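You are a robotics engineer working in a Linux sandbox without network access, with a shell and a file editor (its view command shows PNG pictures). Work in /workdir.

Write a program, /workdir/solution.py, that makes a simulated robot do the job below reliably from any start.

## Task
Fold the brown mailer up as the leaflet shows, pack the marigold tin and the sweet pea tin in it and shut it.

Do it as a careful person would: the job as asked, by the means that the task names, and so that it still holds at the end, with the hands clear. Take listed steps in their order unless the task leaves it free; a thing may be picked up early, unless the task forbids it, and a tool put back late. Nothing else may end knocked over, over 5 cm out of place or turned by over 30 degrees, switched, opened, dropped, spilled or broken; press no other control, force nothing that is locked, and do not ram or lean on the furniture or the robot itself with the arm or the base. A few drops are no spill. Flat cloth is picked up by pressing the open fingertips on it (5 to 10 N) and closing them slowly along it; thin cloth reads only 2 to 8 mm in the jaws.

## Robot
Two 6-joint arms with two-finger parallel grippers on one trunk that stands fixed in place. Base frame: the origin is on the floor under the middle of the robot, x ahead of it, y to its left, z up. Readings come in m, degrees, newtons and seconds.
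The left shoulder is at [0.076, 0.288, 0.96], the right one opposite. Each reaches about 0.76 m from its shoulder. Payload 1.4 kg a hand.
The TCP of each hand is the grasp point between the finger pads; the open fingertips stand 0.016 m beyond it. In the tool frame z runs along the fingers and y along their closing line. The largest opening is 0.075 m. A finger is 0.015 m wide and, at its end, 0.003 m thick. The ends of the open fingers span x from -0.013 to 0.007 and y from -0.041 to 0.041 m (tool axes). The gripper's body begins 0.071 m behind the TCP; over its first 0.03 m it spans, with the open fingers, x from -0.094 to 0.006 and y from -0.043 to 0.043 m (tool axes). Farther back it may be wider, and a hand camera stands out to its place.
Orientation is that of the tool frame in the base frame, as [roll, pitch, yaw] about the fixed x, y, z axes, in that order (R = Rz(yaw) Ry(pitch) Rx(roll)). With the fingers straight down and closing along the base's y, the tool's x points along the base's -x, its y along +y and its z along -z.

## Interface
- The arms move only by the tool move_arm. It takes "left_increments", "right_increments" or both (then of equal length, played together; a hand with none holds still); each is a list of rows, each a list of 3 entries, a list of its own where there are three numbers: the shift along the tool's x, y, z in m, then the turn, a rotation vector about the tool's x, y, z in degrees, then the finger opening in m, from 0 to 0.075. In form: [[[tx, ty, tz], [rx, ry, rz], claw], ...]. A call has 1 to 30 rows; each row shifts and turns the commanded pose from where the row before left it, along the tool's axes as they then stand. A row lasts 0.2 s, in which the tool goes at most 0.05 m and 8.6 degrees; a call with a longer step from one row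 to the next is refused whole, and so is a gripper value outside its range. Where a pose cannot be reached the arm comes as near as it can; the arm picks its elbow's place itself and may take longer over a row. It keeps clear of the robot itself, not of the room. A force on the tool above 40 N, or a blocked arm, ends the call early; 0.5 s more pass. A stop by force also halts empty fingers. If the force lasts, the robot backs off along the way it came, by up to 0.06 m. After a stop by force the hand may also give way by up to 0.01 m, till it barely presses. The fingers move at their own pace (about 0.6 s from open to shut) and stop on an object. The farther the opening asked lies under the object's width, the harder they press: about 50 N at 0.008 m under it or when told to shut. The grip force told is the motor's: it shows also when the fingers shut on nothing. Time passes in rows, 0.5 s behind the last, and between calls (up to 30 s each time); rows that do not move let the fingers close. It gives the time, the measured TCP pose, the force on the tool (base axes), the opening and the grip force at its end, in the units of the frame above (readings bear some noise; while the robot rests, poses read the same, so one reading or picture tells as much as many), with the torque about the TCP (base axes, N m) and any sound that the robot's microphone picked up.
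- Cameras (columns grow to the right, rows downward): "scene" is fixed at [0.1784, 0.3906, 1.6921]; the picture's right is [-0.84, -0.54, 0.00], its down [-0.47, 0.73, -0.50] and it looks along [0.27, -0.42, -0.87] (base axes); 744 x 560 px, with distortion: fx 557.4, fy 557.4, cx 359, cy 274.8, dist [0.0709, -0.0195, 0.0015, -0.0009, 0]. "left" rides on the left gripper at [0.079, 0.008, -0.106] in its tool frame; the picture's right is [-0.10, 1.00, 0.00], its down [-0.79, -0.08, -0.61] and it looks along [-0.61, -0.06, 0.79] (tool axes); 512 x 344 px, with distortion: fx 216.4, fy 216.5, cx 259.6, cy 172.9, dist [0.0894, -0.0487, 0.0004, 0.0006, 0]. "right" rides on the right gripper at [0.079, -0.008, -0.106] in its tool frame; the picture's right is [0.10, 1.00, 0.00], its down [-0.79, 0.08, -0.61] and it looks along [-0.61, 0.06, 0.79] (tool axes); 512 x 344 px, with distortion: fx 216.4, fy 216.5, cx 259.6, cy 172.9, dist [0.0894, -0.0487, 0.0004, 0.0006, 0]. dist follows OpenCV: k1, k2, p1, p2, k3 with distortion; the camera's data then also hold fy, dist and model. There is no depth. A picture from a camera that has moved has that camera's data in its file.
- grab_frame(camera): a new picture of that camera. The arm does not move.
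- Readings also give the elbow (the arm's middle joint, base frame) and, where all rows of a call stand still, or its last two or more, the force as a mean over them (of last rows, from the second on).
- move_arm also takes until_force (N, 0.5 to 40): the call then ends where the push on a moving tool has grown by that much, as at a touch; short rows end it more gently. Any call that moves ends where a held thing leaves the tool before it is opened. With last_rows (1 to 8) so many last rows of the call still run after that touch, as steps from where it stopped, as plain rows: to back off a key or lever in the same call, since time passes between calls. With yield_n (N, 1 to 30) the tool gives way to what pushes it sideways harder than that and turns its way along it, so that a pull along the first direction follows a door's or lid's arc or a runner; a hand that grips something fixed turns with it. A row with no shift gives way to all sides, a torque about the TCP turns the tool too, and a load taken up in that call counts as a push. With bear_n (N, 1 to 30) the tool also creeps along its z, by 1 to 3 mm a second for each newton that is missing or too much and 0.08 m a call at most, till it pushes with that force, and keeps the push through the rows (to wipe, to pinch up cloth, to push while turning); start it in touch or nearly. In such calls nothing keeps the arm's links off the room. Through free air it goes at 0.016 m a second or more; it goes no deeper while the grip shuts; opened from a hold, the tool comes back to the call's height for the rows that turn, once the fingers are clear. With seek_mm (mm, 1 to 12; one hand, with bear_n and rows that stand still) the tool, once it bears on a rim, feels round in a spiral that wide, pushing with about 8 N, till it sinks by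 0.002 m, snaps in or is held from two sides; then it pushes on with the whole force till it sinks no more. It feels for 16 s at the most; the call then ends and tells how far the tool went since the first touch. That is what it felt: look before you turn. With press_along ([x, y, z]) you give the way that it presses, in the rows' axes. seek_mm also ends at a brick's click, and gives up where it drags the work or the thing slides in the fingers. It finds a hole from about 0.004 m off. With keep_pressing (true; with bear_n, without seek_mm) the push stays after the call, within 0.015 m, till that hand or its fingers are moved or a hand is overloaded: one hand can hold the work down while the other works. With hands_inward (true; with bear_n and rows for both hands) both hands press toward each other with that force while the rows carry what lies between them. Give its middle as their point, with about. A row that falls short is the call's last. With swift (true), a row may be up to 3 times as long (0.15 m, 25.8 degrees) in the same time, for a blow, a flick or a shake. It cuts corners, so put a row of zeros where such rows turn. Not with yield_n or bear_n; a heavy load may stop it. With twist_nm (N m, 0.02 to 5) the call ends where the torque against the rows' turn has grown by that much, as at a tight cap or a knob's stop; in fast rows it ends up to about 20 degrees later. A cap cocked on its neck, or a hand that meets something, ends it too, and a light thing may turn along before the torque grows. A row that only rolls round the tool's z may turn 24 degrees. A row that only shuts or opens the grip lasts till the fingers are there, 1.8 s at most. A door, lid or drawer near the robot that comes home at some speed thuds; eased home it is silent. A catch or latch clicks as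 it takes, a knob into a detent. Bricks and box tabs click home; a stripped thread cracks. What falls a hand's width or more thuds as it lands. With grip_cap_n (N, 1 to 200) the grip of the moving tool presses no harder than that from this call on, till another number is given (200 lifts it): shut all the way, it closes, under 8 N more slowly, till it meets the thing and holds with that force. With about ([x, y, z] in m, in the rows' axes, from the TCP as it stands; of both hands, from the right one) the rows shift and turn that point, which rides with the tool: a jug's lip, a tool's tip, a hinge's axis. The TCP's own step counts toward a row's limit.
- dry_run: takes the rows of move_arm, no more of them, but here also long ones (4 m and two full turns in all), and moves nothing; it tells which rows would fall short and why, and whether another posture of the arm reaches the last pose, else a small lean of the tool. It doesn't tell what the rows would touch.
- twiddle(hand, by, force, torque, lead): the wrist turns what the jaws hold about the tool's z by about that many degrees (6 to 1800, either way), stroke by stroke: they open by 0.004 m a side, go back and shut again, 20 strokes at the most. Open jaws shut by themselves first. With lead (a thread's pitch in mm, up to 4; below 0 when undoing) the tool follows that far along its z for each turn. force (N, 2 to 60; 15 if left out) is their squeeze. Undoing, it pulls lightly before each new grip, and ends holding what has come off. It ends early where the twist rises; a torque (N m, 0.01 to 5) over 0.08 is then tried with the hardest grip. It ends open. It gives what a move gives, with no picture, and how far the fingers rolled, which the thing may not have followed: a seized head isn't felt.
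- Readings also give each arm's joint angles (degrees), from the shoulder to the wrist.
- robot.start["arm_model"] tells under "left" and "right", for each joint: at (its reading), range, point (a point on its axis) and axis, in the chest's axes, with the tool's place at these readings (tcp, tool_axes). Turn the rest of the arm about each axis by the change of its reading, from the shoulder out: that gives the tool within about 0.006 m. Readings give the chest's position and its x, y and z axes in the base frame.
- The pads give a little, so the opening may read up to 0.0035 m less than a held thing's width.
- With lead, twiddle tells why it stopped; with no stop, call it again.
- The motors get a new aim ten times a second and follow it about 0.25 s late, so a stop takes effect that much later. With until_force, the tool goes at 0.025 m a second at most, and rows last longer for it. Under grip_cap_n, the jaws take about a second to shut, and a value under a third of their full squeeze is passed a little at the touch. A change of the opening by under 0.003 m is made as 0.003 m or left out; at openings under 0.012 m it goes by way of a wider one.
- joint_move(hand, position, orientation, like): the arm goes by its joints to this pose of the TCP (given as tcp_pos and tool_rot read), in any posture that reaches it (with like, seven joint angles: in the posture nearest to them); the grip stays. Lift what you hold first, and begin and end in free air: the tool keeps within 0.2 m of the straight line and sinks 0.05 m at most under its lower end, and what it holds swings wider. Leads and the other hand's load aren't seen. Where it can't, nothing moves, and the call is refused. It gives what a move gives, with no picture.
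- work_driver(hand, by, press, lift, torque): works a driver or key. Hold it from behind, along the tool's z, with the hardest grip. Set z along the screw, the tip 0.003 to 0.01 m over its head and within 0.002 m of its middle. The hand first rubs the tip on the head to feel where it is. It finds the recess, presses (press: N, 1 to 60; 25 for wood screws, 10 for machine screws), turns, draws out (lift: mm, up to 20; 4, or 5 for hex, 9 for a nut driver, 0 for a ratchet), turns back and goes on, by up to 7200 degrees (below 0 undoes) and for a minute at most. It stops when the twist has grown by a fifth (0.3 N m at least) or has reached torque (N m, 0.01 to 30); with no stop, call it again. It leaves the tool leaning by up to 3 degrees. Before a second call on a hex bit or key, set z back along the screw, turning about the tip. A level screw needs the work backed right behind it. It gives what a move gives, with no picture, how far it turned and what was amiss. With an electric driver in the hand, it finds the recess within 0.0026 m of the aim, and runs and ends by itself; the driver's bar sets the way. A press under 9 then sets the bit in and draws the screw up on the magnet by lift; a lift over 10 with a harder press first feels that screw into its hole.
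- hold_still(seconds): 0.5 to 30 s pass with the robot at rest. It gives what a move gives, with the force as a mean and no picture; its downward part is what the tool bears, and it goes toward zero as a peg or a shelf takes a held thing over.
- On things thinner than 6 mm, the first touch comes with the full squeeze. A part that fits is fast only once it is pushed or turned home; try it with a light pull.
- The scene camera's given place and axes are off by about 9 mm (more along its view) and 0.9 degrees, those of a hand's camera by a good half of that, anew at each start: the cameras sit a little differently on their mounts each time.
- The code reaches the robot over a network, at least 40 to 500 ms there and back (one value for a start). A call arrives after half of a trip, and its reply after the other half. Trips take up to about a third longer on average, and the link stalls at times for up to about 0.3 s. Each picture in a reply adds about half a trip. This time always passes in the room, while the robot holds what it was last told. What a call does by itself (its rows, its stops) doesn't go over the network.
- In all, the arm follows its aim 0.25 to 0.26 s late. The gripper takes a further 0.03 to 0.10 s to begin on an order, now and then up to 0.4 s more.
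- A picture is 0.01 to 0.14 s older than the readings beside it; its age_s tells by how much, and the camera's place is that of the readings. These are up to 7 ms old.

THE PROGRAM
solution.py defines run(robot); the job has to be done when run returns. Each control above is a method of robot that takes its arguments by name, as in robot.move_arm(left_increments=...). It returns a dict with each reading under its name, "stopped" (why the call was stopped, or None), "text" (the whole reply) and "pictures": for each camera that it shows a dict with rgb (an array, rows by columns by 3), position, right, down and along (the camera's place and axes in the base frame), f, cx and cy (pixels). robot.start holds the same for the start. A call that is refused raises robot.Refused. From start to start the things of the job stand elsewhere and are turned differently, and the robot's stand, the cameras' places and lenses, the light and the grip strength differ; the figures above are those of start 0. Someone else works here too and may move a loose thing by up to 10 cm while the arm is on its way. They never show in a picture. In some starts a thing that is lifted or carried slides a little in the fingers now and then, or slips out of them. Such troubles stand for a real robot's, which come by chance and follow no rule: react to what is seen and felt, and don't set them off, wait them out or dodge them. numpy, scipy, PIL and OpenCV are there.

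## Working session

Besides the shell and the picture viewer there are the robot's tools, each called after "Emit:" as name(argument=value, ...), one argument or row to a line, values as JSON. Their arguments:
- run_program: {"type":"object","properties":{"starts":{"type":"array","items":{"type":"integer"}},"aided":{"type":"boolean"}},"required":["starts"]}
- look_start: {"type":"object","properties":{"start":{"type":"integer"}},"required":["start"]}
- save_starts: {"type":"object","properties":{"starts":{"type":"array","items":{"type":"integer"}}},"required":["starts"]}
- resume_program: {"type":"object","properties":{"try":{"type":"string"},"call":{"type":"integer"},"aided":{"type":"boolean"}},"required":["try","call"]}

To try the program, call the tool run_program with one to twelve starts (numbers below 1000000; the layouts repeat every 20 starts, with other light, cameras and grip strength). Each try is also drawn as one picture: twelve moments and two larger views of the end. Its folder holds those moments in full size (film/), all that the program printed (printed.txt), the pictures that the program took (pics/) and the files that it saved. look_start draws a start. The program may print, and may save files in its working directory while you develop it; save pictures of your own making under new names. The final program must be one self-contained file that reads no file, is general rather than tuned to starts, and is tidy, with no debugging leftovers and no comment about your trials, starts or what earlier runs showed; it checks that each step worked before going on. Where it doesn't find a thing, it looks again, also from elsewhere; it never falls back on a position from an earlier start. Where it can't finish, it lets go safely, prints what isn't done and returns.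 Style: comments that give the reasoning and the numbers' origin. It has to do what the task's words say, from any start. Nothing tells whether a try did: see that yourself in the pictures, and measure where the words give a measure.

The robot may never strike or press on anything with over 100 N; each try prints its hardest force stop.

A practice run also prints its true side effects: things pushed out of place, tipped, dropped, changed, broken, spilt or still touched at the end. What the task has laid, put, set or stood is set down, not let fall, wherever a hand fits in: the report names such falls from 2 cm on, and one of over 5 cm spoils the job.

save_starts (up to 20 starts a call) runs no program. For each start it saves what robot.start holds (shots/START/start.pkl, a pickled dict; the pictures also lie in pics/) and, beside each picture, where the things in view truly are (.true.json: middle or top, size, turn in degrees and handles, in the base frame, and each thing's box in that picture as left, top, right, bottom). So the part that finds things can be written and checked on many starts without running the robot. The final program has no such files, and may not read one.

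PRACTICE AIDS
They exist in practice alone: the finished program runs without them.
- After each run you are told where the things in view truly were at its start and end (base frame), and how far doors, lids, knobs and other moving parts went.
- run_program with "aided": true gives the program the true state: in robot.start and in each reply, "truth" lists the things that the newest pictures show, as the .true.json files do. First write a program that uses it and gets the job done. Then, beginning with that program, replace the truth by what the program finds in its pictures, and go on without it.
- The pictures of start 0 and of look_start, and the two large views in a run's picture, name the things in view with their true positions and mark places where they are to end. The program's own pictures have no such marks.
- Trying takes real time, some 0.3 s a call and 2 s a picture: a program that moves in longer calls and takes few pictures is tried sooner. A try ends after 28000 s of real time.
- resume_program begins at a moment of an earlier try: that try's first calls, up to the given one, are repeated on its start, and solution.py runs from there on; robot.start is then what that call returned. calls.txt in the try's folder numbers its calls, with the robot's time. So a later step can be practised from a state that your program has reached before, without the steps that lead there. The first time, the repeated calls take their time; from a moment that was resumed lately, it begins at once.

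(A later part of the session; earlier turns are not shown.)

View /tmp/a.png

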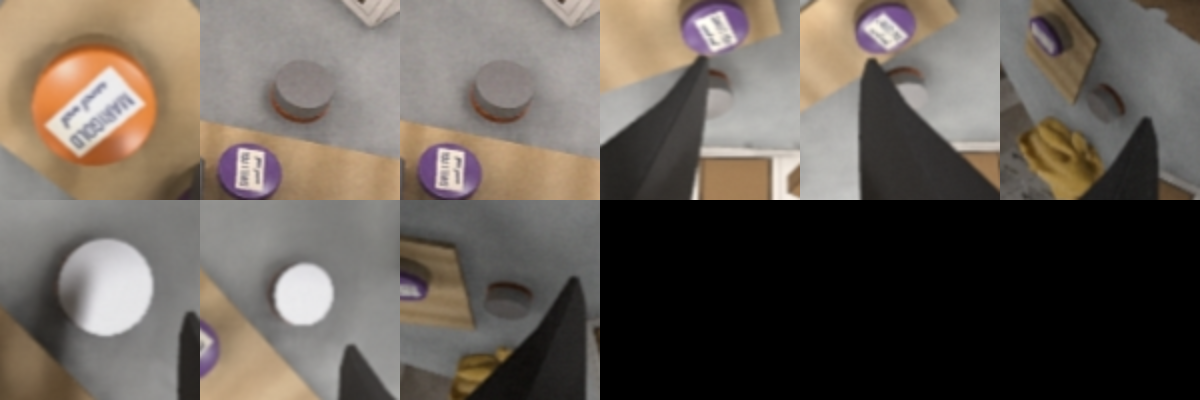

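```bash
cd /workdir; ls -la src; wc -l src/*.py | tail -30
```

```text
total 224
drwxr-xr-x 2 agent agent  4096 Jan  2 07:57 .
drwxr-xr-x 9 agent agent  4096 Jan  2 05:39 ..
-rw-r--r-- 1 agent agent  2489 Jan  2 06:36 a_geom.py
-rw-r--r-- 1 agent agent  4738 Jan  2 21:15 a_hand.py
-rw-r--r-- 1 agent agent 16133 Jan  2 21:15 b_arm.py
-rw-r--r-- 1 agent agent  4141 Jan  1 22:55 c_model.py
-rw-r--r-- 1 agent agent  4704 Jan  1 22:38 d_cam.py
-rw-r--r-- 1 agent agent  9584 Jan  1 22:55 d_fit.py
-rw-r--r-- 1 agent agent  2696 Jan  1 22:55 e_flat.py
-rw-r--r-- 1 agent agent  3104 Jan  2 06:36 e_state.py
-rw-r--r-- 1 agent agent  4230 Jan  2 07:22 e_things.py
-rw-r--r-- 1 agent agent 11409 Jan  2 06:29 f_plan.py
-rw-r--r-- 1 agent agent 21723 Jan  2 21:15 g_strokes.py
-rw-r--r-- 1 agent agent  7329 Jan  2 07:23 h_bench.py
-rw-r--r-- 1 agent agent  3475 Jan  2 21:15 i_steps.py
-rw-r--r-- 1 agent agent  6234 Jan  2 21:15 l_watch.py
-rw-r--r-- 1 agent agent  8515 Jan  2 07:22 l_xsurvey.py
-rw-r--r-- 1 agent agent  8591 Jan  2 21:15 m_mover.py
-rw-r--r-- 1 agent agent  5900 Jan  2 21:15 n_job.py
-rw-r--r-- 1 agent agent  7608 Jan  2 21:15 o_run.py
-rw-r--r-- 1 agent agent   926 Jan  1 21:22 pre.py
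-rw-r--r-- 1 agent agent   867 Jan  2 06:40 t1.py
-rw-r--r-- 1 agent agent  1238 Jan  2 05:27 t2.py
-rw-r--r-- 1 agent agent  3197 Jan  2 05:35 x_dev.py
-rw-r--r-- 1 agent agent  6483 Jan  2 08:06 y_ck.py
-rw-r--r-- 1 agent agent  6618 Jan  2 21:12 z1.py
-rw-r--r-- 1 agent agent  4996 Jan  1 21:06 zpre2.txt
-rw-r--r-- 1 agent agent  2299 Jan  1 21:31 zpre3.txt
-rw-r--r-- 1 agent agent   390 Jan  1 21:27 zwhy.txt
    98 src/a_geom.py
    85 src/a_hand.py
   295 src/b_arm.py
   103 src/c_model.py
    77 src/d_cam.py
   167 src/d_fit.py
    50 src/e_flat.py
    47 src/e_state.py
    74 src/e_things.py
   205 src/f_plan.py
   355 src/g_strokes.py
   138 src/h_bench.py
    88 src/i_steps.py
    96 src/l_watch.py
   160 src/l_xsurvey.py
   164 src/m_mover.py
   164 src/n_job.py
   133 src/o_run.py
    16 src/pre.py
    13 src/t1.py
    19 src/t2.py
    43 src/x_dev.py
     2 src/y_ck.py
    95 src/z1.py
  2687 total
```

```bash
cd /workdir; cat src/b_arm.py
```

```text
JOINTS = [0, 1, 3, 4, 5, 6]     # the third of the seven readings is a dummy without range


class Chain:
    """An arm's kinematics, from the model that the robot hands over."""

    def __init__(self, start, hand):
        model = start["arm_model"][hand]
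        chest = pose(1000 * np.array(start["chest position"]), np.array(start["chest axes"]).T)
        self.home = np.array(model["at"])[JOINTS]
        self.limits = np.array(model["range"])[JOINTS] + [4, -4]      # the robot stops some degrees short
        self.points = apply(chest, 1000 * np.array(model["point"])[JOINTS])
        self.axes = np.array([unit(chest[:3, :3] @ a) for a in np.array(model["axis"])[JOINTS]])
        axes = Rotation.from_matrix(chest[:3, :3] @ np.array(model["tool_axes"]).T).as_matrix()
        self.tool = pose(apply(chest, 1000 * np.array(model["tcp"])), axes)
        T, points, axes = self.links(vec(0, 0, 0, 0, 90, 0))      # the arm stretched straight up
        self.upright = np.array(points)
        self.sense = axes[0][2]         # the left arm counts its first, fifth and sixth joint the other way round
        self.wrist = apply(inverse(T), vec(*self.upright[5, :2], self.upright[4, 2]))

    def links(self, q):
        """The tool's pose, and a point and the direction of each joint's axis."""
        R, p, points, axes = np.eye(3), np.zeros(3), [], []
        for point, axis, angle in zip(self.points, self.axes, np.moveaxis(q - self.home, -1, 0)):
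            points.append(R @ point + p)
            axes.append(R @ axis)
            R = R @ turn(axis, angle)
            p = points[-1] - R @ point
        return pose(p, R) @ self.tool, points, axes

    def forward(self, q):
        return self.links(q)[0]

    def jacobian(self, q):
        """The tool's pose, and its shift (mm) and turn (degrees) per degree of each joint."""
        T, points, axes = self.links(q)
        return T, np.vstack([np.radians(np.cross(axes, T[:3, 3] - points)).T, np.transpose(axes)])

    def rough(self, poses):
        """Joint angles for many poses at once, in closed form, and how many degrees the elbow is from straight."""
        foot, shoulder, elbow, forearm, wrist = self.upright[:5]
        R = poses[..., :3, :3]
        x, y, z = np.moveaxis(poses[..., :3, 3] + R @ self.wrist - vec(*foot[:2], shoulder[2]), -1, 0)
        heading = angle_of(x, y)
        across = R[..., 1, :] * cos(heading)[..., None] - R[..., 0, :] * sin(heading)[..., None]
        pitch = angle_of(R[..., 2, 2], R[..., 0, 2] * cos(heading) + R[..., 1, 2] * sin(heading)) % 360
        out = np.hypot(x, y) - (shoulder - foot)[0] - (wrist - forearm)[2] * sin(pitch)
        up = z - (wrist - forearm)[2] * cos(pitch)
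        a, b = np.linalg.norm(elbow - shoulder), np.linalg.norm(forearm - elbow)
        stretch = (out ** 2 + up ** 2 - a * a - b * b) / (2 * a * b)
        bend = np.degrees(np.arccos(np.clip(stretch, -1, 1)))
        q2 = angle_of(up, out) - angle_of(a + b * cos(bend), b * sin(bend))
        q3 = bend - angle_of((forearm - elbow)[2], (forearm - elbow)[0])
        side, roll = -np.degrees(np.arcsin(np.clip(across[..., 2], -1, 1))), angle_of(across[..., 1], across[..., 0])
        q = np.stack([self.sense * heading, q2, q3, pitch - q2 - q3, 90 + self.sense * side, self.sense * roll], -1)
        return q, bend - 100 * np.maximum(stretch - 1, 0)

    def balls(self, poses):
        """Middles of the balls round wrist and forearm. The wrist's motors stand out in the arm's plane, not the hand's."""
        wrist = poses[..., :3, 3] + poses[..., :3, :3] @ self.wrist
        ahead = (wrist - self.upright[0]) * [1, 1, 0]
        ahead /= np.linalg.norm(ahead, axis=-1, keepdims=True)
        pitch = angle_of(poses[..., 2, 2], (poses[..., :3, 2] * ahead).sum(-1))[..., None]
        along, outward = sin(pitch) * ahead + cos(pitch) * Z, sin(pitch) * Z - cos(pitch) * ahead
        foot, shoulder, top = self.upright[:3]
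        lift = self.rough(poses)[0][..., 1:2]
        elbow = vec(*foot[:2], shoulder[2]) + (shoulder - foot)[0] * ahead + (top - shoulder)[2] * (sin(lift) * ahead + cos(lift) * Z)
        forearm = np.linspace(wrist - 74 * along, elbow, 5)
        return np.stack([wrist + 45 * outward, wrist + 78 * outward, *forearm], -2)

    def solve(self, goal, q, limits=(-360, 360)):
        """Joint angles for a pose, and by how much they miss it (a degree counts as 3 mm)."""
        weight = vec(1, 1, 1, 3, 3, 3)
        for _ in range(50):
            T, J = self.jacobian(q)
            miss = difference(T, goal) * weight
            if np.linalg.norm(miss) < 0.02:
                break
            J = J * weight[:, None]
            step = np.linalg.solve(J.T @ J + 0.005 * np.eye(6), J.T @ miss)
            q = np.clip(q + step * min(1, 20 / abs(step).max()), *limits)
        return q, np.linalg.norm(miss)


def halt_in(reply):
    """Why a move has ended early, if it has."""
    return reply["stopped"] or next((text for key, text in reply.items() if "out of reach" in key), None)


class Arm:
    """One arm, moved by where its fingers truly are.

    Each joint is a spring behind a dead band of friction. So the command leads every joint by that
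    dead band in the way it has to go, and further by the wind-up that a wanted push takes.
    """

    STIFFNESS = np.radians(vec(80, 80, 80, 10, 10, 10))     # N m per degree: read torque over lag

    def __init__(self, robot, hand):
        self.robot, self.hand = robot, hand
        self.chain = Chain(robot.start, hand)
        self.offset = np.zeros(6)       # true joint angles less the read ones
        self.clicks, self.partner, self.refused = 0, None, []
        self.read(robot.start)
        self.take_command(self.told)
        self.unsure = True
        self.lead = {way: way * vec(0.2, 0.7, 0.5, 0.3, 0.35, 0.4) for way in (-1, 1)}
        self.opening = 75.0
        self.extra = 0.0
        self.load = np.zeros((0, 3))    # points of a carried thing, in the tool's frame
        self.mount = self.given_mount = inverse(self.told) @ camera_pose(robot.start["pictures"][hand])

    def read(self, reply):
        get = lambda name: np.array(reply[f"{self.hand}_{name}"], float)
        told = pose(1000 * get("tcp_pos"), Rotation.from_euler("xyz", get("tool_rot"), degrees=True).as_matrix())
        self.q = self.chain.solve(told, get("joint angles")[JOINTS])[0]      # finer than the joints' readings
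        self.told = told
        self.clicks += str(reply.get("heard")).count("click")
        if any(key.startswith(self.hand) and "out of reach" in key for key in reply):
            self.refused = self.refused[-2:] + [self.q]
        self.force, self.torque = get("wrist_force"), get("torque")
        self.gap, self.grip = 1000 * float(get("opening")), float(get("grasp_force"))

    def pose(self):
        return self.chain.forward(self.q + self.offset)

    def goal(self):
        return self.chain.forward(self.aim + self.offset)

    def joints_for(self, T, near):
        q, miss = self.chain.solve(T, near + self.offset, self.chain.limits.T + self.offset)
        return q - self.offset, miss

    def slack(self, poses, push=0):
        """Degrees that the tightest joint has to spare at each pose. Nearness to the robot's beam counts alike,
        and so does nearness to a posture that the robot has refused."""
        q, bend = self.chain.rough(poses)
        q = q - self.offset
        slack = np.minimum(np.minimum(q - self.chain.limits[:, 0], self.chain.limits[:, 1] - q).min(1), (bend - 20) / 2)
        near = (slack > -10) & ((poses[:, 0, :3] @ GUARD[:, :3].T).min(1) + poses[:, 0, 3] < 260)
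        read, joints, _ = self.chain.links(q[near])
        balls, upper_arm = guard_at(read), np.linspace(joints[1], joints[2], 10)[:, :, None]
        hand = np.minimum(off_beam(balls), np.linalg.norm(balls - upper_arm, axis=-1).min(0) - 42) - GUARD[:, 3]
        # It is the command that is guarded, and for a push that is wound up by some 1.6 mm to the newton.
        slack[near] = np.minimum(slack[near], (np.minimum(hand.min(1), off_beam(joints[3]) - 55) - 5 - 1.6 * push) / 2)
        return np.min([slack] + [abs(q - refused).max(1) - 6 for refused in self.refused], 0)

    def parts(self, with_camera):
        """The arm as convex parts, as they hide things in a picture."""
        T, joints, _ = self.chain.links(self.q + self.offset)
        spine = np.vstack([np.linspace(a, b, 8) for a, b in zip(joints[:4], joints[1:5])])
        links = [np.vstack([a + 52 * SPHERE, b + 52 * SPHERE]) for a, b in zip(spine, spine[1:])]
        return links + [apply(T, part) for part in hand_parts(self.gap)[:None if with_camera else -1]]

    def balls_in(self, frame, T):
        return apply(inverse(frame), self.chain.balls(frame @ T))

    def command_for(self, q, push):
        lead = np.where(self.way > 0, self.lead[1], self.lead[-1]) * abs(self.way)
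        J = self.chain.jacobian(q)[1]
        torque = np.degrees(J[:3].T) @ push[:3] / 1000 + J[3:].T @ push[3:]
        return self.chain.forward(q + lead + torque / self.STIFFNESS)

    def orders_to(self, T, gap, force, step, swing):
        """The (command, opening) pairs that lead to a pose where the fingertips exert a force."""
        orders, last = [], self.goal()
        push = np.r_[force, np.cross(16 * T[:3, 2], force) / 1000]
        count = max(pieces(last, T, step + 0.05, swing + 0.05), int(np.linalg.norm(push - self.push) / 3))
        for k in range(1, count + 1):
            q, miss = self.joints_for(nudge(last, difference(last, T) * k / count), self.aim)
            if miss > 2:
                raise Trouble(f"the {self.hand} arm cannot reach its place")
            self.way = np.where(abs(q - self.aim) > 0.03, np.sign(q - self.aim), self.way)
            self.aim = q
            between = float(self.opening + (gap - self.opening) * k / count)
            orders.append((self.command_for(q, self.push + (push - self.push) * k / count), between))
        self.opening, self.push = float(gap), push
        return orders

    def move(self, path, opening=None, force=(0, 0, 0), step=30, swing=7, free=False, **options):
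        """Follows poses in rows of at most `step` and `swing`; `opening` and `force` may be given per pose."""
        path, before = [path] if isinstance(path, np.ndarray) else path, self.q
        openings = np.broadcast_to(self.opening if opening is None else opening, len(path))
        stations = zip(path, openings, np.broadcast_to(force, (len(path), 3)))
        self.send([order for station in stations for order in self.orders_to(*station, step, swing)], options, min(45, 1.3 * step))
        if free:
            self.learn(before)

    def move_together(self, stations):
        """Moves this arm and the other in step; each station gives a (pose, force) for either."""
        arms, rows = (self, self.partner), []
        for station in stations:
            ways = [(arm.command, arm.orders_to(T, arm.opening, force, 45, 8)[-1][0]) for arm, (T, force) in zip(arms, station)]
            count = max(pieces(*way, 20, 5) for way in ways)
            rows += [[arm.row_to(nudge(a, difference(a, b) * k / count), arm.opening) for arm, (a, b) in zip(arms, ways)]
                     for k in range(1, count + 1)]
        for k in range(0, len(rows), 30):
            reply = self.robot.move_arm(**{f"{arm.hand}_increments": list(own) for arm, own in zip(arms, zip(*rows[k:k + 30]))})
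            for arm in arms:
                arm.read(reply)
            if halt_in(reply):
                for arm in arms:
                    arm.take_command(arm.told)
                    arm.unsure = True
                raise Trouble(f"the arms stopped: {halt_in(reply)}")

    def row_to(self, T, gap):
        row, self.command = inverse(self.command) @ T, T
        return [(row[:3, 3] / 1000).tolist(), to_rotvec(row[:3, :3]).tolist(), gap / 1000]

    def posture(self, T):
        q, miss = self.joints_for(T, self.chain.rough(T)[0] - self.offset)
        if miss > 1:
            raise Trouble(f"the {self.hand} arm cannot reach its place")
        return q

    def between(self, first, last):
        """Poses along a move by the joints, which stay within their ranges on the way."""
        count = int(abs(last - first).max() / 4) + 1
        return [self.chain.forward(self.offset + q) for q in np.linspace(first, last, count + 1)[1:]]

    def travel(self, T, opening=None):
        self.move(self.between(self.aim, self.posture(T)), opening, step=45, swing=8, free=True)

    def send(self, orders, options, step=45):
        """Plays (command, opening) pairs as rows, within the 50 mm and 8.6 degrees that a row may have."""
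        for _ in range(len(orders) // 10 + 5):
            orders = [(nudge(a, difference(a, b) * k / count), gap)
                      for a, (b, gap) in zip([self.command] + [T for T, _ in orders], orders)
                      for count in [pieces(a, b, step, 8)] for k in range(1, count + 1)]
            rows = [self.row_to(*order) for order in orders[:30]]
            reply = self.robot.move_arm(**{f"{self.hand}_increments": rows}, **options)
            self.read(reply)
            halt = halt_in(reply)
            # Card that gives way between the fingers is reported as a lost thing; that is no reason to stop.
            lost = re.search(r"row (\d+).*left the tool", halt or "")
            if reply["stopped"]:
                self.partner.recover(reply)
            if halt:
                self.command, self.unsure = self.told, True
                if not lost:
                    break
            orders = orders[int(lost[1]) - 1 if lost else 30:]
            if not orders:
                return
        self.take_command(self.command)
        raise Trouble(f"the {self.hand} arm stopped: {halt}")

    def recover(self, reply):
        """A stop of the other arm also sets this one's command to where it is, which ends a push; so push anew."""
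        self.read(reply)
        wanted, self.command, self.unsure = self.command, self.told, True
        if self.push.any():
            self.send([(wanted, self.opening)], {}, 15)
        else:
            self.take_command(self.told)

    def take_command(self, T):
        self.command, self.aim = T, self.chain.solve(T, self.q)[0]
        self.way, self.push = np.zeros(6), np.zeros(6)

    def make_sure(self):
        """A stop leaves the command only roughly known; a move by the joints, in free air, sets it exactly."""
        if self.unsure:
            T = self.chain.forward(self.aim)
            angles = Rotation.from_matrix(T[:3, :3]).as_euler("xyz", degrees=True)
            self.read(self.robot.joint_move(hand=self.hand, position=(T[:3, 3] / 1000).tolist(),
                                            orientation=angles.tolist(), like=np.insert(self.aim, 2, 0).tolist()))
            self.take_command(T)
            self.unsure = False

    def learn(self, before):
        """After a move through free air, what a joint trails its command by is its dead band."""
        lag = self.chain.solve(self.command, self.q)[0] - self.q
        for k in np.nonzero((self.q - before) * self.way > 0.1)[0]:
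            self.adapt(k, 0.6 * (lag[k] - self.lead[int(self.way[k])][k]))

    def adapt(self, joint, change):
        """Friction and sag account for 1.2 degrees at most; more would mean that the hand has met something."""
        lead = self.lead[int(self.way[joint])]
        lead[joint] = np.clip(lead[joint] + change, -1.2, 1.2)

    def settle(self, tolerance=0.8):
        """In free air, leads the joints that are still off the rest of their way."""
        for _ in range(4):
            miss = difference(self.pose(), self.goal())
            if np.linalg.norm(miss[:3]) < tolerance and np.linalg.norm(miss[3:]) < tolerance / 2:
                return
            off = self.aim - self.q
            self.way = np.where(abs(off) > 0.04, np.sign(off), 0)
            self.send([(self.command_for(self.aim, self.push), self.opening)], {})
            for k in np.nonzero(self.way)[0]:
                self.adapt(k, 0.8 * (self.aim[k] - self.q[k]))
```

```bash
cd /workdir; cat src/a_geom.py src/a_hand.py src/c_model.py src/f_plan.py
```

```text
import re
from collections import defaultdict, namedtuple
from contextlib import suppress
from copy import copy
from functools import cache, partial
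from itertools import chain, compress, product
from operator import itemgetter

import cv2
import numpy as np
from scipy.ndimage import map_coordinates
from scipy.optimize import least_squares
from scipy.spatial.distance import cdist
from scipy.spatial.transform import Rotation

# All lengths are in mm and all angles in degrees; the robot's metres are converted where they come in.
X, Y, Z = np.eye(3)


class Trouble(Exception):
    """A step did not work out."""


class NoWay(Trouble):
    """A move could not be planned; nothing has moved."""


def vec(*parts):
    return np.array(parts, float)


def unit(v):
    v = np.asarray(v, float)
    return v / np.linalg.norm(v)


def sin(angle):
    return np.sin(np.radians(angle))


def cos(angle):
    return np.cos(np.radians(angle))


def angle_of(x, y):
    return np.degrees(np.arctan2(y, x))


def turn(axis, angle):
    """Rotation matrix about a unit axis, or one for each of many angles."""
    x, y, z = axis
    cross, angle = np.array([[0, -z, y], [z, 0, -x], [-y, x, 0]]), np.asarray(angle)[..., None, None]
    return np.eye(3) + sin(angle) * cross + (1 - cos(angle)) * (cross @ cross)


def from_rotvec(v):
    angle = np.linalg.norm(v)
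    return turn(np.asarray(v) / angle, angle) if angle > 1e-12 else np.eye(3)


def to_rotvec(R):
    return Rotation.from_matrix(R).as_rotvec(degrees=True)


def pose(position, R=np.eye(3)):
    T = np.zeros(np.shape(R)[:-2] + (4, 4))
    T[..., :3, :3], T[..., :3, 3], T[..., 3, 3] = R, position, 1
    return T


def inverse(T):
    return pose(-T[:3, :3].T @ T[:3, 3], T[:3, :3].T)


def apply(T, points):
    return np.asarray(points, float) @ T[:3, :3].T + T[:3, 3]


def nudge(T, six):
    """The pose shifted and turned about its own origin, both along the outer axes."""
    return pose(T[:3, 3] + six[:3], from_rotvec(six[3:]) @ T[:3, :3])


def difference(A, B):
    """The nudge that takes pose A to pose B."""
    return np.r_[B[:3, 3] - A[:3, 3], to_rotvec(B[:3, :3] @ A[:3, :3].T)]


def pieces(A, B, step, swing):
    """Into how many pieces the way from A to B must be cut to keep within a step and a swing."""
    d = difference(A, B)
    return max(1, int(np.ceil(max(np.linalg.norm(d[:3]) / step, np.linalg.norm(d[3:]) / swing) - 1e-6)))


def raised(T, height):
    return pose(T[:3, 3] + height * Z, T[:3, :3])


# The hand in the tool's frame, as blocks from corner to corner: body, motor with wrist, and camera on its stalk.
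BLOCKS = np.array([[(-94, -43, -101), (7, 43, -71)], [(-80, -36, -205), (-8, 36, -101)],
                   [(0, -23, -122), (97, 23, -90)]], float)
HAND_CORNERS = np.array([corner for block in BLOCKS for corner in product(*block.T)] + [(0, 0, 16)])
# A finger flares out behind its tip: how far behind, how wide toward -x, and how thick.
FLARE = np.array([(0, 18, 33, 44, 57, 65), (6, 18, 32, 44, 65, 94), (2.3, 5, 9.5, 15, 25, 25)])
# Radii of balls round the wrist's motors and up the forearm to the elbow, where the robot keeps its arms well apart.
BALLS = vec(38, 38, 48, 55, 90, 118, 128)
SPHERE = np.array([unit(p) for p in product((-1, 0, 1), repeat=3) if any(p)])
# The robot refuses moves that bring these balls (x, y, z, radius in the tool's frame) to its beam or its other wrist.
GUARD = np.array([(x, side * y, z, radius) for side in (-1, 1) for x, y, z, radius in (
    (-2, 35, 2, 20), (-34, 33, -46, 34), (-82, 50, -63, 23), (-7, 45, -53, 27), (85, 0, -124, 28), (-37, 0, -182, 40))], float)
BEAM_POINTS = np.array(list(product(np.linspace(-90, 165, 8), np.linspace(-450, 450, 22), (815, 885))))
FINGER = 2.3    # thickness of a fingertip
NOTCH = 3.2     # the jaws take no smaller step than 3 mm
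WEDGE = 55      # the lowest tilt at which the hand's body still clears the table


def off_beam(points):
    """How far points are from the robot's beam, from the feet of the arms on it, and from the space over its middle."""
    x, y, z = points[..., 0], abs(points[..., 1]), points[..., 2]
    out = np.stack([x - 155, y - 420, abs(z - 828) - 27], -1)
    beam = np.linalg.norm(np.maximum(out, 0), axis=-1) + np.minimum(out.max(-1), 0)
    return np.min([beam, np.hypot(x - 76, y - 288) - 35, np.hypot(x, y) - 90], 0)


def guard_at(poses):
    return GUARD[:, :3] @ poses[:, :3, :3].transpose(0, 2, 1) + poses[:, None, :3, 3]


def arms_apart(one, other):
    """How far the guarded hand of each arm keeps from the other's wrist; an arm is given as poses and their balls."""
    return min((np.linalg.norm(guard_at(poses)[:, :, None] - balls[:, 2], axis=-1) - GUARD[:, 3:]).min() - 52
               for (poses, _), (_, balls) in ((one, other), (other, one)))


def jaws(out, tilt=0, lean=0, spin=0):
    """Tool axes for fingers that close along `out`, leant across that line and then tilted toward `out`."""
    upright = np.c_[np.cross(out, -Z), out, -Z] @ turn(Z, spin)
    return turn(np.cross(Z, out), tilt) @ turn(out, -lean) @ upright


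def hand_clearance(T, gap, points):
    """About how far the points stay from the hand. Fingertips are placed more surely, and get 6 mm for free."""
    local = (points - T[:3, 3]) @ T[:3, :3]
    local = local[abs(local[:, 1]) < 80]
    blocks = np.maximum(BLOCKS[:, :1] - local, local - BLOCKS[:, 1:]).max(2)
    x, y, back = local[:, 0], abs(local[:, 1]) - gap / 2, 16 - local[:, 2]
    wide, thick = (np.interp(back, FLARE[0], part) for part in FLARE[1:])
    fingers = np.max([-back, back - 87, x - 7, 0.75 * (-x - wide), -y, 0.9 * (y - thick)], 0)
    fingers = np.where(fingers > 0, fingers + np.interp(back, (20, 60), (6, 0)), fingers - 3)
    return min(blocks.min(initial=37), fingers.min(initial=37))


def wrist_clearance(balls, points, table):
    """How far the points and the table stay from wrist and forearm."""
    nearest = np.linalg.norm(points[:, None] - balls, axis=2).min(0, initial=200)
    return (np.minimum(nearest, balls[:, 2] - table) - BALLS).min()


def block_points(count):
    return [np.array(list(product(*np.linspace(low, high, count).T))) for low, high in BLOCKS]


@cache
def hand_points(gap, count=5):
    """Points all over the hand, `count` along each edge of its blocks."""
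    return np.vstack(block_points(count) + [(x, side * (gap / 2 + thick), 16 - back) for side in (-1, 1)
                                            for back, wide, thick in FLARE.T
                                            for x in np.linspace(7, -wide, 2 + int(wide * count / 75))])


def arm_points(T, gap, balls):
    return np.vstack([apply(T, hand_points(gap))] + [middle + radius * SPHERE for middle, radius in zip(balls, BALLS)])


def hand_parts(gap):
    """The hand as convex parts, each given by points on it: body, motor, fingers and, last, the camera."""
    body, motor, camera = block_points(5)
    flare = np.vstack([FLARE.T, FLARE.T[-1] + 22 * X])
    fingers = [np.array([(x, side * (gap / 2 + y), 17 - back) for back, wide, thick in flare[k:k + 2]
                         for x in (8, -wide - 2) for y in (-1.5, thick + 2)]) for side in (-1, 1) for k in range(6)]
    return [body * [1, 1.1, 1], motor, *fingers, camera]


TABLE = 740.0       # height of the table top
CARD = 1.6          # thickness of the card
TIN_RADIUS, TIN_HEIGHT, BOARD = 26.5, 26.0, 11.0     # the tins, and the thickness of the board under them


def placed(x, y, yaw):
    return pose(vec(x, y, TABLE), turn(Z, yaw))


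def placement(T):
    return vec(T[0, 3], T[1, 3], angle_of(T[0, 0], T[1, 0]))


def mirrored(outline):
    return [(-u, v) for u, v in outline[::-1]]


def blank_panels():
    """Name -> (parent, a point of the crease, the crease's axis, outline), all in the flat blank.

    The box's frame has u along the long side (to the right, seen from the front), v from the front
    toward the lid and w up; its origin is on the table under the middle of the floor.
    """
    notch = [(11 * cos(a), -105.4 + 11 * sin(a)) for a in range(180, -1, -36)]
    tuck = [(73.6, 209.8), (73.4, 238), (68.6, 250.5), (57, 257.4)]
    panels = {
        "floor": (None, None, None, [(-85.7, -53.5), (85.7, -53.5), (85.7, 53.5), (-85.7, 53.5)]),
        "front": ("floor", (0, -53.5), -X, [(83.4, -105.4), (83.4, -53.5), (-83.4, -53.5), (-83.4, -105.4)] + notch),
        "back": ("floor", (0, 53.5), X, [(-83.4, 53.5), (83.4, 53.5), (83.4, 105.4), (-83.4, 105.4)]),
        "lid": ("back", (0, 105.4), X, [(-78, 105.4), (78, 105.4), (78, 209.8), (-78, 209.8)]),
        "tuck": ("lid", (0, 209.8), X, tuck + mirrored(tuck)),
    }
    ear = [(83.4, 55.3), (132.8, 55.3), (132.8, 88.3), (109.6, 102), (83.4, 104.4)]
    inner = [(142.7, 51.3), (193.3, 48.4), (193.3, 38.5), (195.1, 36.5), (195.1, 20), (193.3, 18)]
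    right = {
        "back ear": ("back", 83.4, ear),
        "front ear": ("front", 83.4, [(u, -v) for u, v in ear[::-1]]),
        "outer": ("floor", 85.7, [(85.7, -54.2), (137.8, -54.2), (137.8, 54.2), (85.7, 54.2)]),
        "top": ("{} outer", 137.8, [(137.8, -53), (142.7, -52), (142.7, 52), (137.8, 53)]),
        "inner": ("{} top", 142.7, [(u, -v) for u, v in inner] + inner[::-1]),
        "wing": ("lid", 78, [(78, 108), (85, 110), (95, 115.5), (107.3, 128.3), (121.7, 152.5), (121.7, 190.7), (78, 206.2)]),
    }
    for side, sign in (("right", 1), ("left", -1)):
        for name, (parent, u, outline) in right.items():
            panels[f"{side} {name}"] = (parent.format(side), (sign * u, 0), -sign * Y,
                                        outline if sign > 0 else mirrored(outline))
    return panels


PANELS = blank_panels()


def panel_poses(angles):
    """Where each panel's part of the flat blank is taken by these fold angles (missing ones are flat)."""
    poses = {}
    for name, (parent, point, axis, _) in PANELS.items():
        if parent is None:
            poses[name] = np.eye(4)
        else:
            R, p = turn(axis, angles.get(name, 0)), vec(*point, CARD / 2)
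            poses[name] = poses[parent] @ pose(p - R @ p, R)
    return poses


def corners(name):
    outline = np.array(PANELS[name][3], float)
    return np.c_[outline, np.full(len(outline), CARD / 2)]


def along_rim(name, pitch):
    rim = corners(name)
    return np.vstack([np.linspace(a, b, int(np.linalg.norm(b - a) / pitch) + 1, endpoint=False)
                      for a, b in zip(rim, np.roll(rim, -1, 0))])


def all_over(name):
    rim = corners(name)[:, :2].astype(np.float32)
    inside = [(u, v, CARD / 2) for u, v in product(*(np.arange(min(c) + 4, max(c), 9) for c in rim.T))
              if cv2.pointPolygonTest(rim, (float(u), float(v)), False) > 0]
    return np.vstack([along_rim(name, 6), np.reshape(inside, (-1, 3))])


RIMS = {name: along_rim(name, 18) for name in PANELS}
GRIDS = {name: all_over(name) for name in PANELS}


def card_points(angles, points=GRIDS):
    return np.vstack([apply(T, points[name]) for name, T in panel_poses(angles).items()])


def thinned(points, pitch=5):
    return points[np.unique(np.round(points / pitch) @ vec(1, 1e3, 1e6), return_index=True)[1]]


FLAT = thinned(card_points({}), 22)


def on_panel(name, angles, u, v, off=0):
    """A point `off` the panel's outer face, and the way in which a push there folds it."""
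    T = panel_poses(angles)[name]
    return apply(T, (u, v, -off)), T[:3, 2]


class Thing:
    """Something that stands on the table, as a block with rounded corners, whose sides may lean back."""

    def __init__(self, place, half, radius, height, lean=0):
        self.place, self.half, self.radius, self.height, self.lean = place, half, radius, height, lean

    def beside(self, points):
        local = (points[..., :2] - self.place[:2, 3]) @ self.place[:2, :2]
        out = abs(local) - self.half
        return np.linalg.norm(np.maximum(out, 0), axis=-1) + np.minimum(out.max(-1), 0) - self.radius

    def distance(self, points):
        up = points[..., 2] - TABLE
        return np.maximum(self.beside(points) + self.lean * up, up - self.height)


def room_among(things, poses, points):
    """For each pose, how far the points that ride on it stay from all things, up to 40 mm."""
    room, middle = np.full(len(poses), 40.0), (points.min(0) + points.max(0)) / 2
    for thing in things:
        size = np.linalg.norm(points - middle, axis=1).max()
        near = thing.distance(poses[:, :3, :3] @ middle + poses[:, :3, 3]) < size + 40
        placed_points = points @ poses[near, :3, :3].transpose(0, 2, 1) + poses[near, None, :3, 3]
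        room[near] = np.minimum(room[near], thing.distance(placed_points).min(1))
    return room


def arm_room(things, arm, poses, gap):
    """The same for a hand with its wrist and forearm."""
    balls = arm.chain.balls(poses)
    return np.min([room_among(things, poses, hand_points(gap, 3))] +
                  [(thing.distance(balls) - BALLS).min(1) for thing in things], 0)


class Key:
    """A moment of a stroke, in the box's frame: the middle between the fingertips and how the hand is swung
    about it, the opening, the force to exert, the fold angles by then, and whether the tips touch anything.
    A stroke that slides the box also says how far that has `moved` by then."""

    def __init__(self, point, swing=np.eye(3), gap=0, force=(0, 0, 0), angles=None, touching=True, moved=np.eye(4)):
        self.frame, self.gap, self.force = moved @ pose(point, swing), gap, vec(*force)
        self.angles, self.touching, self.moved = angles or {}, bool(touching), moved

    def in_the_way(self, points, T):
        """The points that the hand, at pose T, is not meant to touch: not those at its tips or between its jaws."""
        if not self.touching:
            return points
        x, y, z = ((points - T[:3, 3]) @ T[:3, :3]).T
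        at_tips = x ** 2 + (abs(y) - self.gap / 2) ** 2 + (z - 16) ** 2 < 17 ** 2
        return points[~(at_tips | (0 < self.gap < 15) & (abs(y) < 11) & (z > -60))]


def grasp(R, shift=(0, 0, 0)):
    """The tool's pose in a key's frame, set so that the lowest corner of the 10 x 5 mm tips is on its level."""
    return pose(shift + (5 * abs(R[2, 0]) + 2.3 * abs(R[2, 1])) * Z - 16 * R[:, 2], R)


def leanings(out, leans, cost=0.15, shifts=((0, 0, 0),)):
    """Grasps that close along `out`, each with its cost: the less it leans, the better."""
    least = min(map(np.linalg.norm, shifts))
    return [(grasp(jaws(out, 0, lean, spin), shift), cost * abs(lean) + 0.03 * (np.linalg.norm(shift) - least))
            for lean in leans for spin in (0, 180) for shift in shifts]


def pointings(tilts, shifts=((0, 0, 0),), cost=0.1):
    """Grasps for shut fingers that only press, and so may come from any side."""
    return [(grasp(jaws(turn(Z, way) @ X, tilt, 0, spin), shift), cost * tilt + 0.03 * np.linalg.norm(shift))
            for tilt in tilts for way in range(0, 360, 15 if tilt else 45) for spin in range(0, 360 if tilt else 45, 45)
            for shift in shifts]


NO_GO = -99.0


def merit_of(slack, room):
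    """Up to 12 degrees of slack in the joints and 12 mm of room count; under 1 and 3 it is not tried."""
    return np.where((slack >= 1) & (room >= 3), np.minimum(slack, 12) + np.minimum(room, 12) - 12, NO_GO)


class Stroke:
    """What a hand does in one go: named runs of keys, and the grasps that might do for them."""

    def __init__(self, grasps, **runs):
        self.grasps, self.costs = np.array([G for G, _ in grasps]), np.array([cost for _, cost in grasps])
        self.runs = runs
        self.keys = [key for run in runs.values() for key in run]
        self.checked = self.keys[:1] + [key for run in runs.values() for key in run[(len(run) - 1) % 3::3]]

    def among(self, angles):
        """Notes where the card stands at each key, given the folds that the stroke leaves alone."""
        cards, rims = ([apply(key.moved, card_points({**angles, **key.angles}, points)) for key in self.checked]
                       for points in (GRIDS, RIMS))
        self.raised = [points[points[:, 2] > 4] for points in cards]      # what lies flat counts as table
        self.rim = thinned(np.vstack(rims), 8)
        return self

    def reach(self, arm, boxes, bench, usable, keys):
        """The slack and the room among other things, for each place of the box and each usable grasp."""
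        slack, room = np.full((2, len(boxes), len(self.grasps)), NO_GO)
        place, which = np.nonzero(np.broadcast_to(usable, slack.shape))
        least, roll = np.full(len(place), 99.0), None
        for key in keys:
            poses = boxes[place] @ key.frame @ self.grasps[which]
            now, before, roll = arm.slack(poses, np.linalg.norm(key.force)), roll, arm.chain.rough(poses)[0][:, 5]
            if before is not None:
                now[abs(roll - before) > 150] = NO_GO       # the roll would jump from one end of its range to the other
            if key.touching and key.frame[2, 3] < 4:
                now[poses[:, 0, 3] < bench.edge + 15 + key.gap / 2] = NO_GO     # there is no table under the tips
            least = np.minimum(least, now)
            place, which, roll, least = (part[least >= 1] for part in (place, which, roll, least))
        slack[place, which], room[place, which] = least, 40
        for key in self.checked:
            around = arm_room(bench.things.values(), arm, boxes[place] @ key.frame @ self.grasps[which], key.gap)
            room[place, which] = np.minimum(room[place, which], around - 6)     # their places are less sure
            place, which = (part[around >= 9] for part in (place, which))
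        return slack, room

    def room(self, G, leeway, arm=None, box=None, busy=()):
        """How far a grasp keeps from table and card, and from `busy`: the card and the arm that the other hand moves.
        Card gives when it is grazed, so it may be allowed some leeway."""
        least, other, busy = 12, busy[2:], list(zip(busy, (leeway, 0)))
        if any(hand_clearance(self.keys[2].frame @ G, 0, points[::8]) + spare < 3 for points, spare in busy):    # a quick test
            return 0
        for key, own in zip(self.checked, self.raised):
            T = key.frame @ G
            balls, least = arm and arm.balls_in(box, T), min(least, apply(T, HAND_CORNERS[:-1])[:, 2].min())
            for points, spare in [(own, leeway)] + busy * key.touching:
                least = min(least, hand_clearance(T, key.gap, key.in_the_way(points, T)) + spare)
                if arm:
                    least = min(least, wrist_clearance(balls, points, spare) + spare)
                if least < 3:
                    return least
            if other and key.touching:
                least = min(least, arms_apart((T[None], balls[None]), other))
        return least

    def chart(self, arms, boxes, bench):
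        """For each arm, the merit of the best grasp at each of many places of the box."""
        card = np.array([self.room(G, bench.leeway) for G in self.grasps])
        found = [self.reach(arm, boxes, bench, card >= 3, self.checked) for arm in arms]
        return [(merit_of(slack, np.minimum(room, card)) - self.costs).max(1) for slack, room in found]

    def choose(self, arm, box, bench, busy=(), shy=0):
        """The best grasp at one place, with its merit. `shy` is a cost per mm for keeping toward the other arm."""
        (slack,), (room,) = self.reach(arm, box[None], bench, True, self.keys)
        toward = arm.chain.sense * (box @ self.keys[-1].frame @ self.grasps @ vec(0, 0, -120, 1))[:, 1]
        shyness = shy * (toward - toward.min())
        bound, best, chosen = merit_of(slack, room) - self.costs - shyness, NO_GO, (NO_GO, None)
        for k in np.argsort(-bound):
            if bound[k] <= best + 0.5:
                break
            merit = merit_of(slack[k], min(room[k], self.room(self.grasps[k], bench.leeway, arm, box, busy))) - self.costs[k]
            if merit - shyness[k] > best:
                best, chosen = merit - shyness[k], (merit, self.grasps[k])
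        return chosen

    def swept(self, arm, box, G):
        """All that the card passes through and all that the arm does, as points; then the arm's poses and balls."""
        poses = np.array([key.frame @ G for key in self.checked])
        balls = arm.balls_in(box, poses)
        hand = [arm_points(T, key.gap, own) for key, T, own in zip(self.checked, poses, balls)]
        return thinned(np.vstack(self.raised)), thinned(np.vstack(hand)), poses, balls


class Step:
    """A part of the job that is done with the box in one place: one hand's stroke, while the other may hold.
    If the box cannot be moved afterwards, the place has to suit the step that comes `then` as well."""

    def __init__(self, angles, stroke, hold=None, hands=("left", "right"), then=None):
        self.stroke, self.hold, self.hands, self.then = stroke.among(angles), hold and hold.among(angles), hands, then

    def chart(self, boxes, bench):
        """A quick rating of many places. The holding hand is only asked to be able to reach the floor."""
        arms, merits = [bench.arms[hand] for hand in self.hands], np.full(len(boxes), NO_GO)
        free = bench.margin(boxes, self.stroke.rim) > 15
        ratings = self.stroke.chart(arms, boxes[free], bench)
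        for arm, rating in zip(arms, ratings) if self.hold else ():
            far = np.linalg.norm(boxes[free, :2, 3] - arm.partner.chain.points[0, :2], axis=1)
            rating -= np.interp(far, (480, 620, 680), (0, 6, 99))
        merits[free] = np.max(ratings, 0)
        return np.minimum(merits, self.then.chart(boxes, bench)) if self.then else merits

    def plan(self, box, bench, margin=6):
        """(merit, grip for the stroke, grip for the holding hand) at one place, or None."""
        plans, following = [], self.then.plan(box, bench) if self.then else (np.inf,)
        if not following or bench.margin(box[None], self.stroke.rim)[0] <= margin:
            return None
        for arm in map(bench.arms.get, self.hands):
            tried = None
            for shy in (0, 0.04, 0.2):
                merit, G = self.stroke.choose(arm, box, bench, shy=shy)
                if G is None or np.array_equal(G, tried):
                    continue
                grip, tried = Grip(bench, arm, self.stroke, G), G
                if not self.hold:
                    plans.append((min(merit, following[0]), grip, None))
                    break
                held, H = self.hold.choose(arm.partner, box, bench, self.stroke.swept(arm, box, G))
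                if H is not None:
                    plans.append((min(merit, held + 6), grip, Grip(bench, arm.partner, self.hold, H)))
                if held > 0:
                    break
        return max(plans, key=lambda plan: plan[0], default=None)
```

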